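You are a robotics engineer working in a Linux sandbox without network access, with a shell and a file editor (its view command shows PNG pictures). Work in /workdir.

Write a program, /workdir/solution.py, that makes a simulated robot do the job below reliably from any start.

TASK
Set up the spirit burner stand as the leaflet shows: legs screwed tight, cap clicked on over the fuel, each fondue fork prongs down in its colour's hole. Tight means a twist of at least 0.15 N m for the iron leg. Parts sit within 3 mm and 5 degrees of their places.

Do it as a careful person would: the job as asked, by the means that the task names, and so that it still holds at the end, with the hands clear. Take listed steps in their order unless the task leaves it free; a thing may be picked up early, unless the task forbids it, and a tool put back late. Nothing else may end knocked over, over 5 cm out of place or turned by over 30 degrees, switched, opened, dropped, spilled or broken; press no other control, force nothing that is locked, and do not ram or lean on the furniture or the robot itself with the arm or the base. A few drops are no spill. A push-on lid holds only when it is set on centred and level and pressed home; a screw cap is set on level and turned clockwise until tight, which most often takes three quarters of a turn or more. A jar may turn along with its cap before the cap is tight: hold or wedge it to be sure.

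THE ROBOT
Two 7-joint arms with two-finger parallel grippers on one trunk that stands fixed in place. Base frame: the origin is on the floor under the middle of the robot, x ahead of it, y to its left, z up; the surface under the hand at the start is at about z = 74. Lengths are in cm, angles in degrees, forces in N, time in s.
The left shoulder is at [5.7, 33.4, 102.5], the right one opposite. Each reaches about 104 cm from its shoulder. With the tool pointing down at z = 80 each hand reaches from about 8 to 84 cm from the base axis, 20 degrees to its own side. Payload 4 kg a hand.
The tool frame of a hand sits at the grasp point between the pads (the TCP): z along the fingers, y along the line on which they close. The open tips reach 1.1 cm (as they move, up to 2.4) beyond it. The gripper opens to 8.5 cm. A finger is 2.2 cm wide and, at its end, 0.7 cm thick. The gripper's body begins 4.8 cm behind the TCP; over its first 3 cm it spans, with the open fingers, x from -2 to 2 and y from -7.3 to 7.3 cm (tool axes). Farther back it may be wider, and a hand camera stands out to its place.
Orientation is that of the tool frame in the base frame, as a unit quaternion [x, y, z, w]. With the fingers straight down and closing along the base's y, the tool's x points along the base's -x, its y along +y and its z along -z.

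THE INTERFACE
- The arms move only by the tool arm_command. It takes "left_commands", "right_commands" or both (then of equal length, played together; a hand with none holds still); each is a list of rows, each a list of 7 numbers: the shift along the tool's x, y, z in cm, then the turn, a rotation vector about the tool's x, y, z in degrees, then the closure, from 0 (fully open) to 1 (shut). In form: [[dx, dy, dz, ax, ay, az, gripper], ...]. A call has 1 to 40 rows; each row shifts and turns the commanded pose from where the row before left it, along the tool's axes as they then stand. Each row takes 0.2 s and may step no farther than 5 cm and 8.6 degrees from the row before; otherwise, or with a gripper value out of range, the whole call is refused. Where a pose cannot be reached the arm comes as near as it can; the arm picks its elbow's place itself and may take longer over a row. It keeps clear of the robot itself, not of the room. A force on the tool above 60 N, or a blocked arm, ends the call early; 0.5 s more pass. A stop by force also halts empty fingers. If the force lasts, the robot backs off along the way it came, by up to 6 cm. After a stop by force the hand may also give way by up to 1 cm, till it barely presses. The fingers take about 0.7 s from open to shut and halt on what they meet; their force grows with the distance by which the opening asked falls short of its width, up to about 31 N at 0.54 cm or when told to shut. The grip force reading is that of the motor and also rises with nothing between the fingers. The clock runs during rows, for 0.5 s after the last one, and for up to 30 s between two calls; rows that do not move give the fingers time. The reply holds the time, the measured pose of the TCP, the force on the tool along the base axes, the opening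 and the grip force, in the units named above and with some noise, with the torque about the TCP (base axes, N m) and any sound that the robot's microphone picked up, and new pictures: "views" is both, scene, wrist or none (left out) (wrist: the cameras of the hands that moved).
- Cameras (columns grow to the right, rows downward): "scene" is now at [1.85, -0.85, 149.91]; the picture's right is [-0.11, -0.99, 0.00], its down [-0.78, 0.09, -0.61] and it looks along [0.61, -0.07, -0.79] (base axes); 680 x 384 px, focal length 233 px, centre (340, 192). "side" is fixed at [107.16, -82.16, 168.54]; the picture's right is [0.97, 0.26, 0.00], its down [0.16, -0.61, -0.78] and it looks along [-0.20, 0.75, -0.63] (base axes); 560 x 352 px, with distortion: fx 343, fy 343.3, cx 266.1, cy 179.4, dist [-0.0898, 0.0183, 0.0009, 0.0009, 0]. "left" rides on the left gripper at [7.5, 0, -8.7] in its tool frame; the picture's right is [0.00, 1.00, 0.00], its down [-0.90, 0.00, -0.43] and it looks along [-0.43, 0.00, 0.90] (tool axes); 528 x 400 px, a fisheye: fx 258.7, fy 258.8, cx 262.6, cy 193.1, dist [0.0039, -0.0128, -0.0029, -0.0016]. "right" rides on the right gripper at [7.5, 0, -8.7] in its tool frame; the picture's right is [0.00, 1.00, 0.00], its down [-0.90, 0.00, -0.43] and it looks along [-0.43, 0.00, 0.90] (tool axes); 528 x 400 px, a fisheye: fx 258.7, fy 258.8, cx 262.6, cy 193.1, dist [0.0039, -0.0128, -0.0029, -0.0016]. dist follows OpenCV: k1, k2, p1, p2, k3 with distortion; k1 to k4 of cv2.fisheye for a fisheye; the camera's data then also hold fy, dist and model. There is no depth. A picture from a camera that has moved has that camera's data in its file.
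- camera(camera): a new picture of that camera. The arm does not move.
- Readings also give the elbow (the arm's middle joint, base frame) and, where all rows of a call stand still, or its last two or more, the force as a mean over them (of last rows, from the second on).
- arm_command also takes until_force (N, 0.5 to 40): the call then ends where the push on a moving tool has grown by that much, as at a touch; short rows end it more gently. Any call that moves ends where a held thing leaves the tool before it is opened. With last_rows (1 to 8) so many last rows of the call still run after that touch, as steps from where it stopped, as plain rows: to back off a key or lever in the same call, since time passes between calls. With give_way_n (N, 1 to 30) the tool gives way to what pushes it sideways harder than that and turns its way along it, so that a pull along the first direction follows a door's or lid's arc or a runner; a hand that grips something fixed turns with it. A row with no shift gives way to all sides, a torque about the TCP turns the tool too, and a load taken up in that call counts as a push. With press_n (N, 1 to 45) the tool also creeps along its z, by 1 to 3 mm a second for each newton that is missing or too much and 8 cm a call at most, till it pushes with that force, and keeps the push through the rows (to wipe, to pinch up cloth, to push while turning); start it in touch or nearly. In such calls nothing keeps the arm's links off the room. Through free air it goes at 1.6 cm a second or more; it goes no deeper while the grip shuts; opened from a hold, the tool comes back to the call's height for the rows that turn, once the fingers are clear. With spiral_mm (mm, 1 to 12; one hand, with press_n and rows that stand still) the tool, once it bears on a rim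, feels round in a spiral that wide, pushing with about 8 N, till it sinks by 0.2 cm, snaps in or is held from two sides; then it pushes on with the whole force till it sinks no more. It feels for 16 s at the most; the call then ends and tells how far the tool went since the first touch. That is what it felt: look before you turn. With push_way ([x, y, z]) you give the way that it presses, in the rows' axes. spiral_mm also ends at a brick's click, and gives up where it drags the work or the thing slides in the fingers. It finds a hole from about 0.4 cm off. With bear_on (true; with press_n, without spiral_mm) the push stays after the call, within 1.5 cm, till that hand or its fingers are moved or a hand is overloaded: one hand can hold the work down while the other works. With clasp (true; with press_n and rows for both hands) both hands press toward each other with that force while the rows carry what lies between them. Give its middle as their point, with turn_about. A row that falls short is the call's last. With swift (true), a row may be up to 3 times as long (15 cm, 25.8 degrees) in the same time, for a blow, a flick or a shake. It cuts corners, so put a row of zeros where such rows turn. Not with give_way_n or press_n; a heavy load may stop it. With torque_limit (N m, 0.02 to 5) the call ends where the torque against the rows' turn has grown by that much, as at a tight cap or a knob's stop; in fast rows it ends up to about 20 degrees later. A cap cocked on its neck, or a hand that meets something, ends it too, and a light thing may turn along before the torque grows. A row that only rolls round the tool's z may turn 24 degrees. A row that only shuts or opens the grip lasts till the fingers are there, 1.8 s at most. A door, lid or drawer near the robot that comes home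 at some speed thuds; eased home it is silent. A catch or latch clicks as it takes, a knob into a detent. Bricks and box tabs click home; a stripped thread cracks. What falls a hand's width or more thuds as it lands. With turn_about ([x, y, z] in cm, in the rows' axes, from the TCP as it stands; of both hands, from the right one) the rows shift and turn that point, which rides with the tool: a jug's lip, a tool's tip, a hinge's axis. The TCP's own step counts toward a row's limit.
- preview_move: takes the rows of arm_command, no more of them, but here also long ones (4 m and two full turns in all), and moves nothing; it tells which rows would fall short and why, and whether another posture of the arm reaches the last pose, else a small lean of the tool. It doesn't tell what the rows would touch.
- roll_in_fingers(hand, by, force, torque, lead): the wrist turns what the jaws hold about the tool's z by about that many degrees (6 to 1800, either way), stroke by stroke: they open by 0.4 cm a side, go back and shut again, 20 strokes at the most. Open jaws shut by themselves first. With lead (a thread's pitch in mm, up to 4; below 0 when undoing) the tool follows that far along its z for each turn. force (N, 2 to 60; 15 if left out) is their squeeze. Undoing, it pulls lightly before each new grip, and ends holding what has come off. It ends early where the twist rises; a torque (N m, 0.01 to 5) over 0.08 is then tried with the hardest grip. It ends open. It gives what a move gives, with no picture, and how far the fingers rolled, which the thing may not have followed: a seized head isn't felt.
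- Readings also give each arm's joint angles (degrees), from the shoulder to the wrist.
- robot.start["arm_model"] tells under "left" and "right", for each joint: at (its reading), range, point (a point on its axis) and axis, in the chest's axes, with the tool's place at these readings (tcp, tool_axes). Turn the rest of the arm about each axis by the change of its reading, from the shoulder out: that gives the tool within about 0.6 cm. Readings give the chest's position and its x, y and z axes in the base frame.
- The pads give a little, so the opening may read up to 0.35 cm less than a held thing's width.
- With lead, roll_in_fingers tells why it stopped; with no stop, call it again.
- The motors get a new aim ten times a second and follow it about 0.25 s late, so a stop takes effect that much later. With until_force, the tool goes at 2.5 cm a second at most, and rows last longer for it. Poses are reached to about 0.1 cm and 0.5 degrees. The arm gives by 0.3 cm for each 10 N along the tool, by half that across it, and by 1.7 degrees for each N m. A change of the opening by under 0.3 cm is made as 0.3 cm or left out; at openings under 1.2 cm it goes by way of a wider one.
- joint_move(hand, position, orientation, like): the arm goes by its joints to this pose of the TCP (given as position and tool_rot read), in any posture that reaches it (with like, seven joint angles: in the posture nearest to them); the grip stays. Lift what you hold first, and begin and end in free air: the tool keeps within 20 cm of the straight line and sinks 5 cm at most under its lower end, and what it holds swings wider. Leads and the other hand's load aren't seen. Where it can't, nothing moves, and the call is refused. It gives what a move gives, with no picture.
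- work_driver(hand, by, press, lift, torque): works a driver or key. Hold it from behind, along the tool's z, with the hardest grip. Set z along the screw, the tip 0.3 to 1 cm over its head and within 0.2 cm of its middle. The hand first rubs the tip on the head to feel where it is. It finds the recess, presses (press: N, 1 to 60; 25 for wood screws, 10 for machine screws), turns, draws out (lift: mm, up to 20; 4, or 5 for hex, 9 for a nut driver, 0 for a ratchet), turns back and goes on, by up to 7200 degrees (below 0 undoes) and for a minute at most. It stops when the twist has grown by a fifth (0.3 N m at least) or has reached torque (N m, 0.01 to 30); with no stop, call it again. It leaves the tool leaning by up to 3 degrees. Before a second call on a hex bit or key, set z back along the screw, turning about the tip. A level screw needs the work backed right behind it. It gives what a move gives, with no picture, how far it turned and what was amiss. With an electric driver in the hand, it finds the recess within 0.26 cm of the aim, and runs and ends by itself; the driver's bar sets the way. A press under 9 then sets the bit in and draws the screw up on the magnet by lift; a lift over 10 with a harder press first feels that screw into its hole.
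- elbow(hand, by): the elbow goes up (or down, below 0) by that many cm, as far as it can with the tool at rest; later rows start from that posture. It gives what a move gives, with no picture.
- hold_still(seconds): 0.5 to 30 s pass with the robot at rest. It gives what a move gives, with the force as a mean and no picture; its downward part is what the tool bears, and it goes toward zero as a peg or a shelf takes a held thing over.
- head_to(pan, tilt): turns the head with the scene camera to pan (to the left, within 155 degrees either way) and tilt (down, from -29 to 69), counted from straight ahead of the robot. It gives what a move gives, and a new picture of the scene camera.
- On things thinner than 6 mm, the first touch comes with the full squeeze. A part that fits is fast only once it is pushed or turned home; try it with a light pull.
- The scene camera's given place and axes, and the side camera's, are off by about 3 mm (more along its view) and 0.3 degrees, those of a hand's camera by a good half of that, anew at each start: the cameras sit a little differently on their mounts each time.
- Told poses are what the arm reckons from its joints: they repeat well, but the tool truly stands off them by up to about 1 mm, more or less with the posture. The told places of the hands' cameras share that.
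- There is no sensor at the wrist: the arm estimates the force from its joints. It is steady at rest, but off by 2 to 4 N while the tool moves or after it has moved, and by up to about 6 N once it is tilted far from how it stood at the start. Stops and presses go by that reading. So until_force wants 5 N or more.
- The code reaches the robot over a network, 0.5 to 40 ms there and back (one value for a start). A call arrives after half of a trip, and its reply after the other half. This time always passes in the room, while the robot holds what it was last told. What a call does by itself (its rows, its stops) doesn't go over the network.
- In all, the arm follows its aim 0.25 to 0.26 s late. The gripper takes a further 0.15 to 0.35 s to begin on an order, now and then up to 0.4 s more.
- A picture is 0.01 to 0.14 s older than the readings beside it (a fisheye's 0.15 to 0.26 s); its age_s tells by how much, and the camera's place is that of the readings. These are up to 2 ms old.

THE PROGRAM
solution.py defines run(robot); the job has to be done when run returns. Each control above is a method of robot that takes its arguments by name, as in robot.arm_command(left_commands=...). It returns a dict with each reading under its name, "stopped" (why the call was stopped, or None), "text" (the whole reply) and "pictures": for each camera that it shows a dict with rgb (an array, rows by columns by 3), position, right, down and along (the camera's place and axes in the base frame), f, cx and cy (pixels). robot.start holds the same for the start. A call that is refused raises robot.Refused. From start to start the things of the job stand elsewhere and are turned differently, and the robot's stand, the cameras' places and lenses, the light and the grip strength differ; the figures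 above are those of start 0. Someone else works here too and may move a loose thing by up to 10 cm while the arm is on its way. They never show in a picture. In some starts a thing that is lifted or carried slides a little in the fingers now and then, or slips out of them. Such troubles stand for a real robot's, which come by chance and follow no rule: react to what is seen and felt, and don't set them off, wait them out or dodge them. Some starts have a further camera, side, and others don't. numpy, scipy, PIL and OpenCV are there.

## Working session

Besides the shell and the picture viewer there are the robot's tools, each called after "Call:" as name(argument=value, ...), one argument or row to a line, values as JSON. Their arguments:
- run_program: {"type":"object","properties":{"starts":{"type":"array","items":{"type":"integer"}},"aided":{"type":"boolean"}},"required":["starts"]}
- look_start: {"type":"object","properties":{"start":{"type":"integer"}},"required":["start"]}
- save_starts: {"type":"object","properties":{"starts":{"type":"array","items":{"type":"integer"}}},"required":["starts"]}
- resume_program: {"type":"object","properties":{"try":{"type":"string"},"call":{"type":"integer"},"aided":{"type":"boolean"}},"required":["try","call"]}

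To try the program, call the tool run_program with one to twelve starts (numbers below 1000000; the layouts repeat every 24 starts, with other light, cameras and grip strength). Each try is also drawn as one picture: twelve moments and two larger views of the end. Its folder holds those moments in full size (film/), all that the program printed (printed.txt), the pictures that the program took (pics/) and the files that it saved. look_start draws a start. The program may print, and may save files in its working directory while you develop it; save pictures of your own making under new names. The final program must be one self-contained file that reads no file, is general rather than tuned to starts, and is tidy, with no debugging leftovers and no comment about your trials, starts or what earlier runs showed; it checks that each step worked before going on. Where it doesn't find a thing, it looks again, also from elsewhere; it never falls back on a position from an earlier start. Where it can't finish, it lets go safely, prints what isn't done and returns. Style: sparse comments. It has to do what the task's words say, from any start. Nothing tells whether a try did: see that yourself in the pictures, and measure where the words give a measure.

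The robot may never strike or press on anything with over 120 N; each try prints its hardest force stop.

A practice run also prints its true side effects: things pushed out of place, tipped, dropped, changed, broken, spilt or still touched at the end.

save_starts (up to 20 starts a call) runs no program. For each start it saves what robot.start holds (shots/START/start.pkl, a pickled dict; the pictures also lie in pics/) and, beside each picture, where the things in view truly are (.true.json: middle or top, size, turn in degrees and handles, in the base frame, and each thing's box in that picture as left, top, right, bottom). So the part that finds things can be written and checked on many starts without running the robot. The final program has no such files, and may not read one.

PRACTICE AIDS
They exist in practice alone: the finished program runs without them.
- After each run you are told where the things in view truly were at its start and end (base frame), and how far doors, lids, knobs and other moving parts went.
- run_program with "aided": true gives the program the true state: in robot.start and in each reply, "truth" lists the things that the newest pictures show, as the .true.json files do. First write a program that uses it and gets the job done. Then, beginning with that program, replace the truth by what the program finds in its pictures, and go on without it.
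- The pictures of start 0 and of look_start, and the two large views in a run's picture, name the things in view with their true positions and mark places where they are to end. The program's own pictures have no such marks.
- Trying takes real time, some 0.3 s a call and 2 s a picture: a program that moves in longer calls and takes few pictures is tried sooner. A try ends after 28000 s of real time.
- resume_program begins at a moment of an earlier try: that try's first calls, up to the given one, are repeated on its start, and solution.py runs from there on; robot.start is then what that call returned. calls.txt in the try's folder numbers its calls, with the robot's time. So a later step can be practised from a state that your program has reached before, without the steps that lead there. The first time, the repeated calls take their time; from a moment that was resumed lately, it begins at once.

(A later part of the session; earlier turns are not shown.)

```bash
cd /workdir && cat src/c_view.py src/c_wpaint.py src/d_solid.py
```

```text
MOUNT = Pose([7.505, 0, -8.74], np.array([[0, 1, 0], [-0.9028, 0, -0.43], [-0.43, 0, 0.9028]]).T)
MOUNT.R = Rotation.from_matrix(MOUNT.R).as_matrix()


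def finger_tip(opening):
    """How far the finger tips reach beyond the TCP."""
    return np.interp(opening, [0, 1.7, 3.4, 5.1, 6.8, 8.5], [2.42, 2.42, 2.3, 2.06, 1.67, 1.1])


def box_edges(low, high, count=7):
    grid = np.array(list(itertools.product(np.linspace(0, 1, count), repeat=3)))
    grid = grid[((grid == 0) | (grid == 1)).sum(1) >= 2]
    return np.array(low) + grid * (np.array(high) - np.array(low))


class View:
    """One picture with its camera's geometry; a hand's view knows the tool's pose too."""

    def __init__(self, picture, mount=MOUNT, opening=None):
        self.rgb = np.asarray(picture["rgb"], np.float32)[..., :3]
        axes = np.array([picture["right"], picture["down"], picture["along"]], float).T
        self.pose = Pose(picture["position"], Rotation.from_matrix(axes).as_matrix())
        self.focal = vec(picture["f"], picture.get("fy", picture["f"]))
        self.centre = vec(picture["cx"], picture["cy"])
        self.lens = picture["dist"] if picture.get("model") == "fisheye" else None
        self.free = np.zeros(self.rgb.shape[:2], np.uint8)
        self.free[2:-2, 2:-2] = 1
        self.tool = None
        if self.lens is not None:
            rows, columns = np.indices(self.free.shape)
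            self.free[np.hypot(columns - self.centre[0], rows - self.centre[1]) > 262] = 0
            self.tool = self.pose @ MOUNT.inverse()
            self.pose = self.tool @ mount
            if opening is not None:
                self.hide_gripper(opening)

    def bent(self, angle):
        return angle * np.polyval([*self.lens[::-1], 1], angle * angle)

    def project(self, points):
        local = (np.asarray(points, float) - self.pose.p) @ self.pose.R
        if self.lens is None:
            return self.centre + self.focal * local[..., :2] / np.maximum(local[..., 2:], 1e-3)
        off = norm(local[..., :2]) + 1e-12
        angle = np.minimum(np.arctan2(off, local[..., 2]), 1.6)
        return self.centre + self.focal * local[..., :2] * (self.bent(angle) / off)[..., None]

    def rays(self, pixels):
        off = (np.asarray(pixels, float) - self.centre) / self.focal
        if self.lens is None:
            return unit(np.concatenate([off, np.ones_like(off[..., :1])], -1)) @ self.pose.R.T
        angle = radius = norm(off)[..., None] + 1e-9
        for _ in range(8):
            angle = angle * radius / self.bent(angle)
        return np.concatenate([off / radius * np.sin(angle), np.cos(angle)], -1) @ self.pose.R.T

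    def on_level(self, pixels, z):
        rays = self.rays(pixels)
        return self.pose.p + rays * (z - self.pose.p[2]) / np.minimum(rays[..., 2:], -1e-3)

    def sample(self, image, pixels):
        grid = np.clip(pixels, -9, 9999).astype(np.float32)
        shape = grid.shape[:-1]
        grid = grid.reshape(-1, shape[-1], 2)
        values = cv2.remap(image, grid[..., 0], grid[..., 1], cv2.INTER_LINEAR)
        return values.reshape(shape + image.shape[2:])

    def sees(self, pixels):
        return self.sample(self.free, pixels) > 0

    def hide(self, points, border=3):
        hull = cv2.convexHull(np.round(self.project(points)).astype(np.int32).clip(-3000, 3000))
        cv2.fillConvexPoly(self.free, hull, 0)
        cv2.polylines(self.free, [hull], True, 0, 2 * border + 1)

    def hide_gripper(self, opening):
        half, tip = opening / 2, finger_tip(opening)
        root = box_edges([-1.95, 0.6, -8], [1.95, 2.0, -7.5])
        knuckle = box_edges([-1.95, half + 0.3, tip - 5.2], [1.95, half + 1.4, tip - 4.1])
        link = box_edges([-1.4, half + 1, tip - 5.6], [1.4, half + 3.2, tip - 4.2])
        parts = (box_edges([-1.1, half, tip - 3.8], [1.1, half + 0.8, tip]),
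                 box_edges([-0.7, half + 0.5, tip - 4.5], [0.8, half + 1.5, tip - 0.9]),
                 np.r_[root, knuckle], np.r_[root + [0, 4.5, 0], link], np.r_[root, link],
                 box_edges([-1.7, 0, -8], [1.7, 2.6, -4.8]))
        for part, side in itertools.product(parts, (1, -1)):
            self.hide(self.tool @ (part * [1, side, 1]))


BRIGHT = vec(1, 1, 1) / 3
DARK = -BRIGHT


def edge(points, tangent, outward, tone):
    """Edge samples, one row each; a tone, or either of two, weighs the colours so that the inside is higher."""
    return np.hstack(np.broadcast_arrays(np.asarray(points, float), tangent, outward, *np.resize(tone, (2, 3))))


def moved(edges, pose):
    return np.c_[pose @ edges[:, :3], edges[:, 3:6] @ pose.R.T, edges[:, 6:9] @ pose.R.T, edges[:, 9:]]


def segment(a, b, outward, tone, spacing=0.4):
    a, b = np.array(a, float), np.array(b, float)
    parts = np.linspace(0, 1, max(2, int(norm(b - a) / spacing) + 1))[:, None]
    return edge(a + parts * (b - a), unit(b - a), outward, tone)


def circle(radius, z, tone, centre=(0, 0), count=72, inward=False):
    out = heading(np.arange(count) * 360 / count)
    return edge(vec(*centre, z) + radius * out, np.cross(UP, out), -out if inward else out, tone)


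def facing(edges, eye):
    """The cosine between each edge's outward way and the way to the eye."""
    return (unit(eye - edges[:, :3]) * edges[:, 6:9]).sum(1)


def wall(top, depth, eye):
    """The outline of a wall below its top edge: its foot where it faces the eye."""
    edges = top.copy()
    edges[facing(top, eye) > 0, 2] -= depth
    return edges


def wire(a, b, width, eye, spacing=0.3):
    """A thin shiny line, lighter or darker than what is behind it; it has no tone."""
    return segment(a, b, width * unit(np.cross(np.subtract(b, a), eye - np.array(a))), (0, 0, 0), spacing)


def edge_profiles(view, edges, pose, reach):
    """How sharply the tone falls outward across each edge, within reach pixels of it."""
    points = pose @ edges[:, :3]
    pixels = view.project(points)
    along = unit(view.project(points + 0.01 * edges[:, 3:6] @ pose.R.T) - pixels)
    normal = along[:, ::-1] * [1, -1]
    out = 100 * (normal * (view.project(points + 0.01 * edges[:, 6:9] @ pose.R.T) - pixels)).sum(1)
    normal *= np.where(out < 0, -1, 1)[:, None]
    steps = np.arange(-reach - 3, reach + 3.1, 0.5)
    track = pixels[:, None] + steps[:, None] * normal[:, None]

    def across(track, along):
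        return sum(view.sample(view.rgb, track + k * along[:, None]) for k in (-1, 0, 1)) / 3

    colours = across(track, along)
    tones = colours @ np.stack([edges[:, 9:12], edges[:, 12:15]], -1)
    fall = -5 * ndimage.gaussian_filter1d(tones, 1.6, axis=1, order=1, mode="nearest").min(2)
    thin = np.flatnonzero(~edges[:, 9:12].any(1))
    if len(thin):
        aside = (np.maximum(np.abs(out[thin]), 1.6)[:, None] * normal[thin])[:, None]
        left, right = (across(track[thin] + k * aside, along[thin]) for k in (1, -1))
        odd = np.minimum(norm(colours[thin] - left), norm(colours[thin] - right)) - norm(left - right) / 2
        width = np.clip(np.median(np.abs(out[thin])) * 0.6, 1, 5)
        fall[thin] = ndimage.gaussian_filter1d(np.maximum(odd, 0), width, axis=1, mode="nearest")
    level = ndimage.uniform_filter1d(colours.mean(2), 11, axis=1)
    fall = fall / (level + 25) * view.sees(track)
    return pixels, normal, steps[6:-6], fall[:, 6:-6], view.sees(pixels)


def nudged(pose, x, frame):
    """The pose shifted (cm) and turned (degrees) along the axes of a frame and about its origin."""
    return pose.about(frame.p, Rotation.from_rotvec(frame.R @ x[3:6], degrees=True).as_matrix()) + frame.R @ x[:3]


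class Fit:
    """Moves a model until its edges lie on those in the views; slack is the spread allowed in the frame."""

    def __init__(self, views, outline, pose, slack, reaches, frame, in_sight=None):
        spread = np.maximum(np.r_[slack, 0.2], 1e-5)
        x = np.zeros(7)
        self.pose, self.shift, self.spread = pose, x[:6], spread[:6]
        for reach in reaches:
            rows = [self.measure(view, outline, pose, x, frame, reach, in_sight) for view in views]
            J, miss, weight, self.edges = (np.concatenate(part) for part in zip(*rows))
            self.count = len(miss)
            if self.count < 12:
                self.score = 0.0
                return
            step = np.zeros(7)
            for scale in np.geomspace(max(reach / 2, 0.6), max(reach / 6, 0.45), 7):
                w = weight / (1 + ((miss - J @ step) / scale) ** 2) ** 2
                H = J.T @ (J * w[:, None]) + np.diag(spread ** -2.0)
                step = np.linalg.solve(H, J.T @ (w * miss) - x / spread ** 2)
            x = x + step
            self.found = (np.abs(miss - J @ step) < 1.0) & (weight > 0.15)
            self.pose, self.score = nudged(pose, x, frame), self.found.mean()
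            self.shift, self.spread = x[:6], np.sqrt(np.diag(np.linalg.inv(H)))[:6]

    @staticmethod
    def measure(view, outline, start, x, frame, reach, in_sight):
        pose = nudged(start, x, frame)
        edges = outline(pose.inverse() @ view.pose.p)
        pixels, normal, steps, fall, seen = edge_profiles(view, edges, pose, reach)
        if in_sight is not None:
            seen &= in_sight(pose @ edges[:, :3], view.pose.p)
        peaks = np.where((fall[:, 1:-1] >= fall[:, :-2]) & (fall[:, 1:-1] > fall[:, 2:]), fall[:, 1:-1], 0)
        best = 1 + np.argmax(peaks / (1 + (steps[1:-1] / reach) ** 2), 1)
        row = np.arange(len(edges))
        a, b, c = fall[row, best - 1], fall[row, best], fall[row, best + 1]
        miss = steps[best] + np.clip(0.25 * (a - c) / np.minimum(a - 2 * b + c, -1e-9), -0.3, 0.3) - x[6]
        strength = np.maximum(peaks[row, best - 1], 0)
        J = [((view.project(nudged(start, x + 0.01 * d, frame) @ edges[:, :3]) - pixels) * normal).sum(1) * 100
             for d in np.eye(7)[:6]]
        weight = strength ** 2 / (strength ** 2 + 0.1 ** 2)
        return np.c_[np.array(J).T, np.ones(len(edges))][seen], miss[seen], weight[seen], edges[seen]


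# Ranges of log(red / green), log(blue / green) and log brightness, all relative to the table top.
PAINTS = {
    "wood": ((-0.07, 0.07), (-0.07, 0.05), (-0.5, 0.3)),
    "ground": ((-0.08, 0.2), (-0.2, 0.06), (-0.65, 0.3)),
    "cork": ((0.07, 0.22), (-0.11, 0.05), (-0.9, -0.28)),
    "pine": ((-0.03, 0.09), (-0.24, -0.12), (-0.5, 0.15)),
    "copper": ((0.28, 1.3), (-0.9, -0.08), (-2.4, -0.2)),
    "gel": ((-1.2, -0.35), (0.18, 0.48), (-0.7, 0.3)),
    "grey": ((-0.22, -0.04), (0.1, 0.3), (-0.75, 0.4)),
    "iron": ((-0.25, 0.2), (-0.3, 0.35), (-3.5, -0.85)),
    "hole": ((-0.3, 0.3), (-0.3, 0.35), (-3.5, -0.6)),
    "brass": ((-0.06, 0.3), (-1.3, -0.27), (-1.4, 0.15)),
    "orange": ((0.2, 0.6), (-0.8, -0.18), (-0.9, 0.15)),
    "cream": ((-0.14, -0.03), (-0.03, 0.1), (-0.5, 0.35)),
    "red": ((0.38, 1.2), (-0.12, 0.2), (-1.3, 0.0)),
    "yellow": ((-0.15, 0.15), (-1.4, -0.35), (-0.8, 0.25)),
    "green": ((-0.9, -0.28), (-0.6, -0.12), (-1.3, 0.05)),
    "blue": ((-0.55, -0.15), (0.4, 0.85), (-1.2, 0.05)),
}


def patch(paint, points, normals=(0, 0, 0)):
    """Points of one paint; with normals they count only where they face the eye."""
    points = np.array(points, float).reshape(-1, 3)
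    return paint, points, np.broadcast_to(np.array(normals, float), points.shape)


def around(radius, z, count=12, centre=(0, 0)):
    return vec(*centre, z) + radius * heading(np.arange(count) * 360 / count)


def lattice(xs, ys, zs):
    return np.stack(np.meshgrid(xs, ys, zs), -1).reshape(-1, 3).astype(float)


class Painted:
    """A view as maps of how well each pixel matches each paint."""

    def __init__(self, view, table_colour):
        self.view, self.maps = view, {}
        logs = np.log((view.rgb + 10) / (table_colour + 10)).astype(np.float32)
        self.shades = (logs[..., 0] - logs[..., 1], logs[..., 2] - logs[..., 1], logs.mean(2))

    def map(self, paint):
        if paint not in self.maps:
            off = sum((np.maximum(np.maximum(low - shade, shade - high), 0) / soft) ** 2
                      for shade, (low, high), soft in zip(self.shades, PAINTS[paint], (0.06, 0.06, 0.2)))
            self.maps[paint] = np.exp(-off).astype(np.float32)
        return self.maps[paint]

    def match(self, patches, stance, spots):
        """How well the patches agree with the picture at each spot: rows of x, y and yaw."""
        R = Rotation.from_rotvec(spots[:, 2:] * UP, degrees=True).as_matrix() @ stance.R
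        p = np.c_[spots[:, :2], 0 * spots[:, 0]] + stance.p[2] * UP
        p += Rotation.from_rotvec(spots[:, 2:] * UP, degrees=True).apply(stance.p * [1, 1, 0])
        doubt = np.zeros(len(spots))
        for paint, points, normals in patches:
            points = p[:, None] + points @ R.transpose(0, 2, 1)
            faces = ((self.view.pose.p - points) * (normals @ R.transpose(0, 2, 1))).sum(-1) >= 0
            pixels = self.view.project(points)
            seen = faces & self.view.sees(pixels)
            hits = (self.view.sample(self.map(paint), pixels) * seen).sum(1)
            doubt += (faces.sum(1) + 0.1) / (hits + 0.35 * (faces & ~seen).sum(1) + 0.01)
        return len(patches) / doubt

    def search(self, look, low, high, count=1):
        """The best matches within the corners low and high, as pairs of a score and a pose."""
        stance = Pose(-look.pivot * [1, 1, 0]) @ look.stance
        step = max(look.step, np.sqrt(np.prod(high - low) / 30000))
        spots = lattice(np.arange(low[0], high[0], step), np.arange(low[1], high[1], step), [0])
        score = self.match(look.keys, stance, spots)
        spots = spots[[i for i in np.argsort(-score)[:500] if score[i] > 0.35]]
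        if not len(spots):
            return []
        yaws = np.arange(0, look.period, look.turn)
        spots = (spots[:, None] + yaws[:, None] * UP).reshape(-1, 3)
        patches, found = look.keys + look.patches, []
        score = self.match(patches, stance, spots)
        for _ in range(count + 2):
            best = spots[np.argmax(score)]
            score[norm(spots[:, :2] - best[:2]) < 2.5] = 0
            for scale in (0.4, 0.2):
                near = np.arange(-3, 4) * scale
                trials = best + lattice(near * step, near * step, near * look.turn * (len(yaws) > 1))
                fine = self.match(patches, stance, trials)
                best = np.average(trials, 0, np.exp((fine - fine.max()) * 80))
            found.append((fine.max(), flat([*best[:2], 0], best[2]) @ stance))
        return sorted(found, key=lambda pair: -pair[0])


class Look:
    """How a thing is painted in one stance; the keys look the same at any yaw about the pivot."""

    def __init__(self, keys, patches=(), stance=flat([0, 0, TABLE]), pivot=(0, 0, 0), period=360, turn=10, step=0.6):
        self.keys, self.patches, self.stance = list(keys), list(patches), stance
        self.pivot = stance @ pivot
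        self.period, self.turn, self.step = period if patches else turn, turn, step


class Solid:
    """A box, or an upright drum, in the frame of its thing."""

    def __init__(self, low, high, drum=False, bevel=0.0, R=np.eye(3)):
        low, high = np.array(low, float), np.array(high, float)
        self.frame = Pose(R @ (low + high) / 2, R)
        self.half, self.drum, self.bevel = (high - low) / 2, drum, bevel

    def distance(self, pose, points):
        q = np.abs((pose @ self.frame).inverse() @ points)
        if self.drum:
            q = np.stack([np.hypot(q[..., 0], q[..., 1]), q[..., 2]], -1) - self.half[1:]
        else:
            q = q - self.half
        return norm(np.maximum(q, 0)) + np.minimum(q.max(-1), 0)

    def crossing(self, pose, points, eye):
        """Whether the line from the eye meets it before, and behind, each point."""
        local = (pose @ self.frame).inverse()
        a = local @ points
        d = unit(local @ eye - a) + 1e-9
        ends = np.sort([(-self.half - a) / d, (self.half - a) / d], 0)
        if self.drum:
            A, B = (d[:, :2] ** 2).sum(1), (a * d)[:, :2].sum(1)
            root = np.sqrt(np.maximum(B * B - A * ((a[:, :2] ** 2).sum(1) - self.half[0] ** 2), 0))
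            ends[:, :, :2] = np.array([(-B - root) / A, (-B + root) / A])[..., None]
        enter, leave = ends[0].max(1), ends[1].min(1)
        met = leave > enter + 0.02
        return met & (leave > 0.15), met & (enter < -0.15)

    def skin(self):
        """Points on its edges, 2 cm apart at the most."""
        steps = [np.linspace(-h, h, int(h) + 2) for h in self.half]
        if self.drum:
            ring = self.half[0] * heading(np.linspace(0, 360, int(3 * self.half[0]) + 4, endpoint=False))
            return self.frame @ np.concatenate([ring + z * UP for z in steps[2]])
        grid = np.array(list(itertools.product(*steps)))
        return self.frame @ grid[np.isclose(np.abs(grid), self.half).sum(1) >= 2]

    def outline(self, eye, tone, spacing=0.3):
        eye, core = self.frame.inverse() @ eye, self.half - self.bevel
        corners, lines = [], []
        if self.drum:
            out = heading(np.linspace(0, 360, int(2 * np.pi * core[0] / spacing) + 8, endpoint=False))
            corners = [(out * core[0] + end * core[2], np.cross(UP, out), out, end) for end in (UP, -UP)]
            if norm(eye[:2]) > self.half[0]:
                spread = np.degrees(np.arccos(self.half[0] / norm(eye[:2])))
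                for side in heading(bearing(eye) + vec(spread, -spread)):
                    middle, rise = side * self.half[0], UP * max(core[2] - 0.15, 0)
                    lines.append(segment(middle - rise, middle + rise + 1e-3 * UP, side, tone, spacing))
        else:
            for axis, s, t in itertools.product(range(3), (1, -1), (1, -1)):
                along, a, b = np.roll(np.eye(3), -axis, 0) * [[1], [s], [t]]
                steps = np.linspace(-1, 1, int(2 * core[axis] / spacing) + 3)[1:-1, None]
                corners.append(((a + b + steps * along) * core, along, a, b))
        for points, along, a, b in corners:
            to_a, to_b = (((eye - points) * n).sum(1, keepdims=True) for n in (a, b))
            out = unit(np.abs(to_b) * a + np.abs(to_a) * b)
            lines.append(edge(points + self.bevel * out, along, out, tone)[(to_a * to_b < 0)[:, 0]])
        return moved(np.concatenate(lines), self.frame)


def drum(radius, bottom, top, centre=(0, 0), bevel=0.0):
    x, y = centre
    return Solid([x - radius, y - radius, bottom], [x + radius, y + radius, top], True, bevel)


HERE = Pose([0, 0, 0])


def unhidden(edges, eye, solids):
    for solid in solids:
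        edges = edges[~solid.crossing(HERE, edges[:, :3], eye)[0]]
    return edges
```

```bash
cd /workdir && cat src/e_parts.py
```

```text
BLUISH, REDDISH, ORANGE = vec(-1, 0, 1), vec(1, -1.25, 0), vec(1, -0.5, -1)
TINTS = {"red": vec(0.6, -1, 0), "yellow": vec(0.3, 0.4, -1), "green": vec(-1, 1, 0), "blue": vec(-1, 0, 1)}


def lying(p, yaw):
    return Pose(p, turn(UP, yaw) @ turn(Y, 90))


def pinch(point, yaw, tilt, width, floor):
    """The tool pose whose fingers close over the point and reach down to the floor height."""
    lean = np.sin(np.radians(tilt))
    tips = at_height(point, floor + 1.1 * abs(lean)) + 0.9 * lean * heading(yaw)
    return Pose(tips, tool_axes(yaw, tilt)).back(finger_tip(width))


class Hold:
    """Grips, in a part's frame, on a place of this width; the fingers open to gape around it."""

    def __init__(self, pose, width, gape, grasps):
        self.width, self.gape = width, gape
        self.grips = [pose.inverse() @ tool for tool, _ in grasps]
        self.costs = np.array([cost for _, cost in grasps])


class Thing:
    """Something on the table. Its frame has the origin in the middle of its foot."""
    solids, looks, outline, farthest = (), (), None, 100
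    pivot, slant, slack = vec(0, 0, 0), 8, vec(0.8, 0.8, 0, 0, 0, 6)

    def __init__(self, name):
        self.name, self.pose, self.home = name, None, None
        self.sure, self.hints, self.refuted, self.shun = False, [], [], []
        self.skin = np.concatenate([solid.skin() for solid in self.solids])
        self.middle = (self.skin.min(0) + self.skin.max(0)) / 2
        self.radius = norm(self.skin - self.middle).max()

    @property
    def centre(self):
        return self.pose @ self.middle

    def look_for(self, pose):
        return min(self.looks, key=lambda look: abs(look.stance.z[2] - pose.z[2]))

    def alike(self, a, b):
        """Whether two roughly found poses agree."""
        look = self.look_for(a)
        pivot, level = look.stance.inverse() @ look.pivot, look.stance.R[0]
        turned = wrap(bearing(a.R @ level) - bearing(b.R @ level), look.period)
        return norm(a @ pivot - b @ pivot) < 3 and abs(turned) < 20 and abs(a.z[2] - b.z[2]) < 0.5

    def is_at(self, pose):
        return self.pose is not None and self.alike(pose, self.pose)

    def turned_right(self, pose, view):
        return pose

    def holds(self, pose, fine):
        """A fine hold is one that serves to fit the part, any other only to move it."""
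        return [Hold(pose, self.width, self.gape, self.grasps(pose, fine))]


class Board(Thing):
    """Its origin lies under the burner's seat, its x points to the fork block."""
    plate = Solid([-9.93, -9.45, 0], [17.45, 9.45, 2], bevel=0.15)
    block = Solid([12.5, -8.2, 2], [16.5, 8.2, 7])
    seat = drum(3.05, 2, 2.7)
    studs = 6.4 * heading(vec(90, 210, 330)) + 2 * UP
    solids = (plate, block, seat, *(drum(0.235, 2, 2.8, stud[:2]) for stud in studs))
    holes = {colour: vec(14.5, 4 * i - 6, 7.05) for i, colour in enumerate(TINTS)}
    width, gape, play, pivot = 6.1, 8.4, 2.0, vec(5, 0, 2)
    looks = [Look([patch("red", around(0.9, 7, 6, holes["red"][:2]))],
                  [*(patch(colour, around(0.9, 7, 6, hole[:2])) for colour, hole in list(holes.items())[1:]),
                   patch("cork", lattice([-9.1, -5, 0, 5], [-8.6, 8.6], [2])),
                   patch("wood", np.r_[lattice([-9, -4, 1, 6], [-11.8, 11.8], [1]), lattice([-12.3], [-8, 0, 8], [1])])],
                  pivot=holes["red"], turn=6)]

    def outline(self, eye):
        low = [self.plate.outline(eye, DARK, 1.0), self.seat.outline(eye, (DARK, BLUISH)),
               wall(circle(2.58, 2.7, (DARK, BLUISH), count=48, inward=True), 0.7, eye),
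               *(stud.outline(eye, (BRIGHT, BLUISH)) for stud in self.solids[3:])]
        discs = [circle(1.35, 7.05, TINTS[colour], hole[:2], 24) for colour, hole in self.holes.items()]
        holes = [circle(0.47, 7.05, DARK, hole[:2], 12) for hole in self.holes.values()]
        return np.concatenate([unhidden(np.concatenate(low), eye, [self.block]), *discs, *holes])

    def grasps(self, pose, fine):
        return [(pinch(pose.p, yaw, tilt, self.width, pose.p[2] + 2.1), abs(tilt) / 30)
                for yaw in range(0, 360, 15) for tilt in (0, 12, -12, 24, -24, 36, -36)]


class Leaflet(Thing):
    """Its origin is the middle of the sheet's lower edge, its x points to the reader."""
    sheet = Solid([-0.6, -21, 0], [0.2, 21, 29.9], R=turn(Y, -27))
    solids = (sheet, Solid([-19.5, -21, 0], [-7, 21, 12]), Solid([-7, -21, 0], [0, 21, 0.6]))
    farthest = 112
    across, lean = np.linspace(-20, 20, 7), turn(Y, -27).T
    looks = [Look([patch("grey", around(3, 0, 6, (-9.5, 0)))],
                  [patch("grey", lattice([0], across, [1, 4, 10, 16]) @ lean, X),
                   patch("grey", lattice([0], across, [22, 28.5]) @ lean, X),
                   patch("ground", lattice([1.5, 3.5], across, [0])),
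                   patch("ground", lattice([0], [-22.5, 22.5], [1, 3, 5]) @ lean)], pivot=(-9.5, 0, 0), turn=8, step=2.5),
             Look([patch("grey", around(5, 0, 8, (-9.5, 0)))],
                  [patch("grey", lattice([-18.5, -12, -5], across, [0.3]), -X),
                   patch("ground", lattice([-20.5, 5], across, [0])),
                   patch("ground", lattice([-18, -13, -8], [-22.5, 22.5], [0]))], pivot=(-9.5, 0, 0), turn=8, step=2.5)]


class Rest(Thing):
    solids = (Solid([-8.5, -8.5, 0], [8.5, 8.5, 1.55]),)
    looks = [Look([patch("pine", np.r_[around(3, 0.6, 8), around(6, 0.6)])],
                  [patch("pine", lattice([-7, -3.5, 0, 3.5, 7], [-8, -4.2, 0, 4.2, 8], [0.6])),
                   patch("wood", np.r_[lattice([-10, 10], [-8, -4.2, 0, 4.2, 8], [0.3]),
                                       lattice([-8, -4, 0, 4, 8], [-10, 10], [0.3])])], period=90, step=1.0)]


class Part(Thing):
    """A thing to be fitted. Symmetry is the turn about its z that leaves it the same."""
    symmetry, play = 15, 1.6
    steady, sliding = vec(0.15, 0.1, 0.03, 0.2, 0.3, 0.2), vec(0.6, 0.1, 0.6, 0.5, 8, 0.5)

    def laid(self, spot):
        """The poses in which it may be put down at a spot on the table."""
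        return [flat(spot, yaw) for yaw in range(0, 360, 30)]

    def places(self, goal):
        return [goal @ flat([0, 0, 0], yaw) for yaw in range(0, 360, self.symmetry)]


class Round(Part):
    grip_floor, slant, slack = 0.3, 30, vec(0.8, 0.8, 0, 0, 0, 0)

    def grasps(self, pose, fine):
        tilts = (0, 12, -12) if fine else (0, 12, -12, 24, -24, 36, -36, 45, -45)
        floor = pose.p[2] + (self.grip_floor if fine else 0.3)
        return [(pinch(pose.p, yaw, tilt, self.width, floor), abs(tilt) / (8 if fine else 30))
                for yaw in range(0, 360, 15) for tilt in tilts]


class Cup(Round):
    solids = (drum(2.44, 0, 2.37),)
    width, gape, grip_floor, pivot = 4.9, 7.2, 0.95, 2 * UP
    looks = [Look([patch("copper", np.r_[around(2, 2.4), around(1, 2.4, 6)]), patch("ground", around(4.3, 1.2, 16))])]

    def outline(self, eye):
        return np.r_[self.solids[0].outline(eye, (REDDISH, BLUISH)), circle(2.13, 2.37, (DARK, REDDISH), count=48)]


class Tin(Round):
    solids = (drum(2.05, 0, 2.8),)
    width, gape, grip_floor, pivot = 4.1, 6.4, 1.5, 2.8 * UP
    looks = [Look([patch("gel", np.r_[around(1.4, 2.8), around(0.6, 2.8, 4)]), patch("ground", around(4, 2, 16))])]

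    def outline(self, eye):
        return np.r_[circle(1.85, 2.8, BLUISH, count=48), circle(2.05, 2.8, BRIGHT, count=48)]


class Cap(Round):
    solids = (drum(2.85, 0, 2.2),)
    width, gape, pivot = 5.7, 7.8, 2.2 * UP
    looks = [Look([patch("grey", around(2.3, 2.2, 16)), patch("hole", around(0.25, 2.2, 3)),
                   patch("ground", around(4.4, 1.4, 16))])]

    def outline(self, eye):
        return np.r_[circle(2.85, 2.2, (BLUISH, BRIGHT), count=60), circle(0.72, 2.2, DARK, count=24)]


class Ring(Part):
    solids = (drum(7.8, 0, 0.82), drum(5.6, 0.82, 1.5))
    width, gape, symmetry = 4.05, 6.2, 120
    steady, sliding = vec(0.2, 0.1, 0.05, 1.5, 0.5, 1.5), vec(0.6, 0.1, 0.3, 4, 6, 4)
    holes = Board.studs - 1.18 * UP
    looks = [Look([patch("iron", np.r_[around(7.2, 1, 24), around(4.5, 1, 16)]), patch("ground", around(2.3, 0.5)),
                   patch("ground", around(9, 0.5, 24))], step=1.0)]

    def outline(self, eye):
        found = [self.solids[0].outline(eye, (DARK, BLUISH), 0.5),
                 wall(circle(3.75, 0.82, (DARK, BLUISH), count=48, inward=True), 0.82, eye)]
        for hole in self.holes:
            rim, slope = circle(0.42, 0.82, (DARK, BLUISH), hole[:2], 20, True), (eye - hole) / (eye - hole)[2]
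            found.append(wall(rim, 0.82, eye)[np.abs(rim[:, 6:8] @ slope[:2]) >= slope[:2] @ slope[:2]])
        return np.concatenate(found)

    def turned_right(self, pose, view):
        """The pose turned so that its holes lie where they show."""
        pixels = [view.project(pose @ around(radius, 0.6, 360)) for radius in (6.4, 5.75, 7.1)]
        hole, inner, outer = (view.sample(view.rgb, ring) for ring in pixels)
        odd = np.minimum(norm(hole - inner), norm(hole - outer)) * np.all([view.sees(ring) for ring in pixels], 0)
        odd = np.sqrt(ndimage.gaussian_filter1d(odd, 2, mode="wrap")).reshape(3, 120).sum(0)
        return pose @ flat([0, 0, 0], wrap(np.argmax(odd) - 90, 120))

    def grasps(self, pose, fine):
        """Across the flat, with one of the holes under the camera."""
        found = []
        for hole, side, off, tilt in itertools.product((90, 210, 330), (1, -1), (60, 45, 75, 30), (0, 12, -12, 24, -24)):
            way = pose.yaw + hole + side * off
            tool = pinch(pose.p + 5.78 * heading(way), way + 90 * side, tilt, self.width, pose.p[2] + 0.12)
            found.append((tool, abs(tilt) / (8 if fine else 30) + abs(off - 60) / 40))
        return found


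class Pot(Part):
    """Its x points along the handle."""
    solids = (drum(6.42, 0, 6.2), Solid([6, -1.2, 3.7], [13.4, 1.2, 6.8]))
    width, gape, symmetry, pivot = 0.48, 3.4, 360, 6 * UP
    steady, sliding = vec(0.2, 0.1, 0.05, 2, 0.5, 1.5), vec(0.6, 0.15, 0.6, 5, 8, 4)
    looks = [Look([patch("orange", around(6.17, 6.2, 24)), patch("cream", np.r_[around(5, 6.2), around(2.5, 6.2, 6)]),
                   patch("orange", around(6.3, 4, 24), around(1, -0.25, 24))],
                  [patch("orange", lattice([9, 10, 11, 12, 12.8], [-0.6, 0.6], [5.4]))], turn=8, step=0.8)]

    def outline(self, eye):
        root, end = vec(7.5, 0, 4.83), vec(12.8, 0, 5.5)
        aside = unit(np.cross(end - root, eye - root))
        handle = np.concatenate([segment(root + 0.98 * out, end + 1.19 * out, out, ORANGE, 0.3) for out in (aside, -aside)])
        rim = circle(6.4, 6.18, ORANGE, count=90)
        return np.r_[circle(5.92, 6.18, vec(-0.6, 0.5, 0.5), count=90), unhidden(handle, eye, self.solids[:1]),
                     rim[(facing(rim, eye) < -0.05) & (rim[:, 0] < 6)]]

    def grasps(self, pose, fine):
        """On the rim, best with the handle in the camera's sight."""
        found = []
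        for way, side, tilt in itertools.product(range(60, 301, 15), (1, -1), (0, 12, -12, 24, -24)):
            tool = pinch(pose @ (6.15 * heading(way)), pose.yaw + way + 90 * side, tilt, self.width, pose.p[2] + 3.8)
            found.append((tool, abs(tilt) / (10 if fine else 30) + (0 if 50 < side * wrap(way) < 125 else 1.5)))
        return found


class Leg(Part):
    solids = (drum(1.24, 0, 1.06, bevel=0.1), drum(0.55, 1.6, 5.03), drum(1.23, 5.03, 6.86, bevel=0.26),
              drum(0.63, 6.86, 8.53), drum(0.3, 8.53, 9.38, bevel=0.15), drum(0.87, 1.06, 1.42, bevel=0.14))
    width, gape, pivot, slant = 2.48, 4.8, 4.7 * UP, 30
    looks = [Look([patch("brass", around(0.6, 5.95, 4))],
                  [patch("iron", lattice([0], [-0.7, 0, 0.7], [0.6])), patch("iron", lattice([0], [0], [2, 3, 4.1, 8])),
                   patch("ground", np.r_[lattice([0], [-2, 2], [2.6, 3.8, 9]), lattice([0], [0], [-1.8, 10.8])])],
                  lying([0, 0, TABLE + 1.25], 0), (0, 0, 5.95)),
             Look([patch("brass", around(1, 6.4, 8)), patch("iron", around(0.8, 0.8, 6)),
                   patch("iron", lattice([0], [0], [2, 3, 4, 8, 8.7])), patch("ground", around(3.2, 0, 12))])]

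    def outline(self, eye):
        collar, found = self.solids[2], []
        for solid in self.solids:
            others = [other for other in self.solids if other is not solid]
            edges = unhidden(solid.outline(eye, vec(0.2, 0, -1) if solid is collar else DARK, 0.2), eye, others)
            on_iron = np.any([other.crossing(HERE, edges[:, :3], eye)[1] for other in others if other is not collar], 0)
            if solid is collar:
                edges[on_iron, 9:] = np.tile(BRIGHT, 2)
            found.append(edges if solid is collar else edges[~on_iron])
        return np.concatenate(found)

    def laid(self, spot):
        return [lying(spot + 1.25 * UP - 5 * heading(yaw), yaw) @ flat([0, 0, 0], roll)
                for yaw in range(0, 360, 30) for roll in (0, 24, -24)]

    def stood(self, spot):
        return super().laid(spot)

    def holds(self, pose, fine):
        """A lying leg can also be taken by its stem, with the hand leaning across it."""
        if fine or pose.z[2] > 0.7:
            return super().holds(pose, fine)
        stem, grasps = pose @ (3.3 * UP), []
        for roll, side in itertools.product((0, 14, -14, 21, -21, 27, -27, 31, -31), (0, 180)):
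            beyond = (1.1 - 1.8 * abs(np.sin(np.radians(roll)))) / np.cos(np.radians(roll))
            tool = Pose(stem, turn(pose.z, roll) @ tool_axes(bearing(pose.z) + side))
            grasps.append((tool.back(finger_tip(1.1) - beyond), 1 + (roll / 15) ** 2))
        return [*super().holds(pose, fine), Hold(pose, 1.1, 2.1, grasps)]

    def grasps(self, pose, fine):
        collar = pose @ (5.95 * UP)
        if pose.z[2] > 0.7:
            return [(Pose(collar, tool_axes(yaw, tilt)).back(1.4), abs(tilt) / 30)
                    for yaw in range(0, 360, 15) for tilt in ((0,) if fine else (0, 15, -15, 30, -30, 45, -45))]
        yaw, found = bearing(pose.z), []
        for tilt, side in itertools.product((45, 35, 25) if fine else range(-45, 46, 15), (0, 1)):
            tool = pinch(collar, yaw + 180 * side, tilt * (2 * side - 1), self.width, collar[2] - 1.1)
            found.append((tool, abs(tilt - 40 * fine) / 30))
        return found


class Fork(Part):
    """Its origin is between the points of the prongs, its z runs to the handle."""
    handle = Solid([-0.55, -0.55, 13], [0.55, 0.55, 22], bevel=0.1)
    solids = (handle, Solid([-0.2, -0.4, 0], [0.2, 0.4, 13]))
    width, gape, play, pivot, slack = 1.1, 3.0, 1.1, 17.5 * UP, vec(0.8, 0.8, 0.8, 0, 0, 6)

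    def __init__(self, colour):
        super().__init__(colour + " fork")
        self.colour = colour
        self.looks = [Look([patch(colour, [0, 0, 17.5])],
                           [patch(colour, lattice([0], [0], np.linspace(13.4, 21.6, 9))),
                            patch("ground", np.r_[lattice([0], [-1.5, 1.5], [14, 17.5, 21]), lattice([0], [0], [23.2])])],
                           lying([0, 0, TABLE + 0.55], 0), self.pivot, 180, 6, 0.5)]

    def outline(self, eye):
        shaft = unhidden(wire(2.8 * UP, 12.6 * UP, 0.42, eye), eye, [self.handle])
        return np.r_[self.handle.outline(eye, TINTS[self.colour], 0.25), shaft]

    def turned_right(self, pose, view):
        """The lying pose, or its reverse about the handle if the shaft shows on the other side."""
        def shaft_seen(turned):
            trials = (pose.about(pose @ self.pivot, turn(UP, turned + off)) for off in range(-6, 7))
            return max(np.median(edge_profiles(view, wire(3 * UP, 12 * UP, 0.42, trial.inverse() @ view.pose.p),
                                               trial, 2)[3], 0).max() for trial in trials)

        return pose.about(pose @ self.pivot, turn(UP, max((0, 180), key=shaft_seen)))

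    def laid(self, spot):
        return [lying(spot + 0.55 * UP - 13 * heading(yaw), yaw) for yaw in range(0, 360, 30)]

    def grasps(self, pose, fine):
        """A fine one leans toward the prongs, so that they stay in the camera's sight."""
        point, yaw = pose @ (15.8 * UP), bearing(pose.z)
        if fine:
            floor = max(point[2] - 1.1, TABLE + 0.1)
            return [(pinch(point, yaw, -tilt, self.width, floor), abs(tilt - 45) / 15) for tilt in (50, 45, 40, 35)]
        return [(pinch(point, yaw + side, tilt, self.width, point[2] - 0.42), abs(tilt) / 30)
                for tilt in range(-45, 46, 15) for side in (0, 180)]


class World:
    def __init__(self):
        self.board, self.leaflet, self.rest = Board("board"), Leaflet("leaflet"), Rest("fork rest")
        self.cup, self.tin, self.cap = Cup("burner cup"), Tin("fuel tin"), Cap("burner cap")
        self.legs = [Leg(f"leg {number}") for number in (1, 2, 3)]
        self.ring, self.pot = Ring("pot ring"), Pot("caquelon")
        self.forks = [Fork(colour) for colour in Board.holes]
        self.parts = [self.cup, self.tin, self.cap, *self.legs, self.ring, self.pot, *self.forks]
        self.things = [self.board, self.leaflet, self.rest, *self.parts]
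        self.low, self.high = vec(14, -90), vec(112, 90)

    def known(self, skip=()):
        return [thing for thing in self.things if thing.pose is not None and thing not in skip]

    def put(self, thing, pose):
        """Sets a thing's pose; the fitted parts go along with the board."""
        thing.pose = pose
        if thing.home is not None:
            thing.home = self.board.pose.inverse() @ pose
        for part in self.parts:
            if thing is self.board and part.home is not None:
                part.pose = pose @ part.home

    def room(self, points, radii, skip=(), most=4.0):
        """The gap between each set of spheres and the things, up to most."""
        shape = points.shape[:-1]
        points, radii = points.reshape(-1, 3), np.broadcast_to(radii, shape).ravel()
        gap = np.full(len(points), most)
        low = np.flatnonzero(points[:, 2] - radii < TABLE + 28 + most)
        points, radii = points[low], radii[low]
        for thing in self.known(skip):
            near = np.flatnonzero(((points - thing.centre) ** 2).sum(1) < (thing.radius + radii + most) ** 2)
            for solid in thing.solids if len(near) else ():
                gap[low[near]] = np.minimum(gap[low[near]], solid.distance(thing.pose, points[near]) - radii[near])
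        return gap.reshape(shape).min(-1)

    def in_sight(self, points, eye, skip=()):
        seen = np.ones(len(points), bool)
        for thing in self.known(skip):
            for solid in thing.solids:
                seen &= ~solid.crossing(thing.pose, points, eye)[0]
        return seen
```

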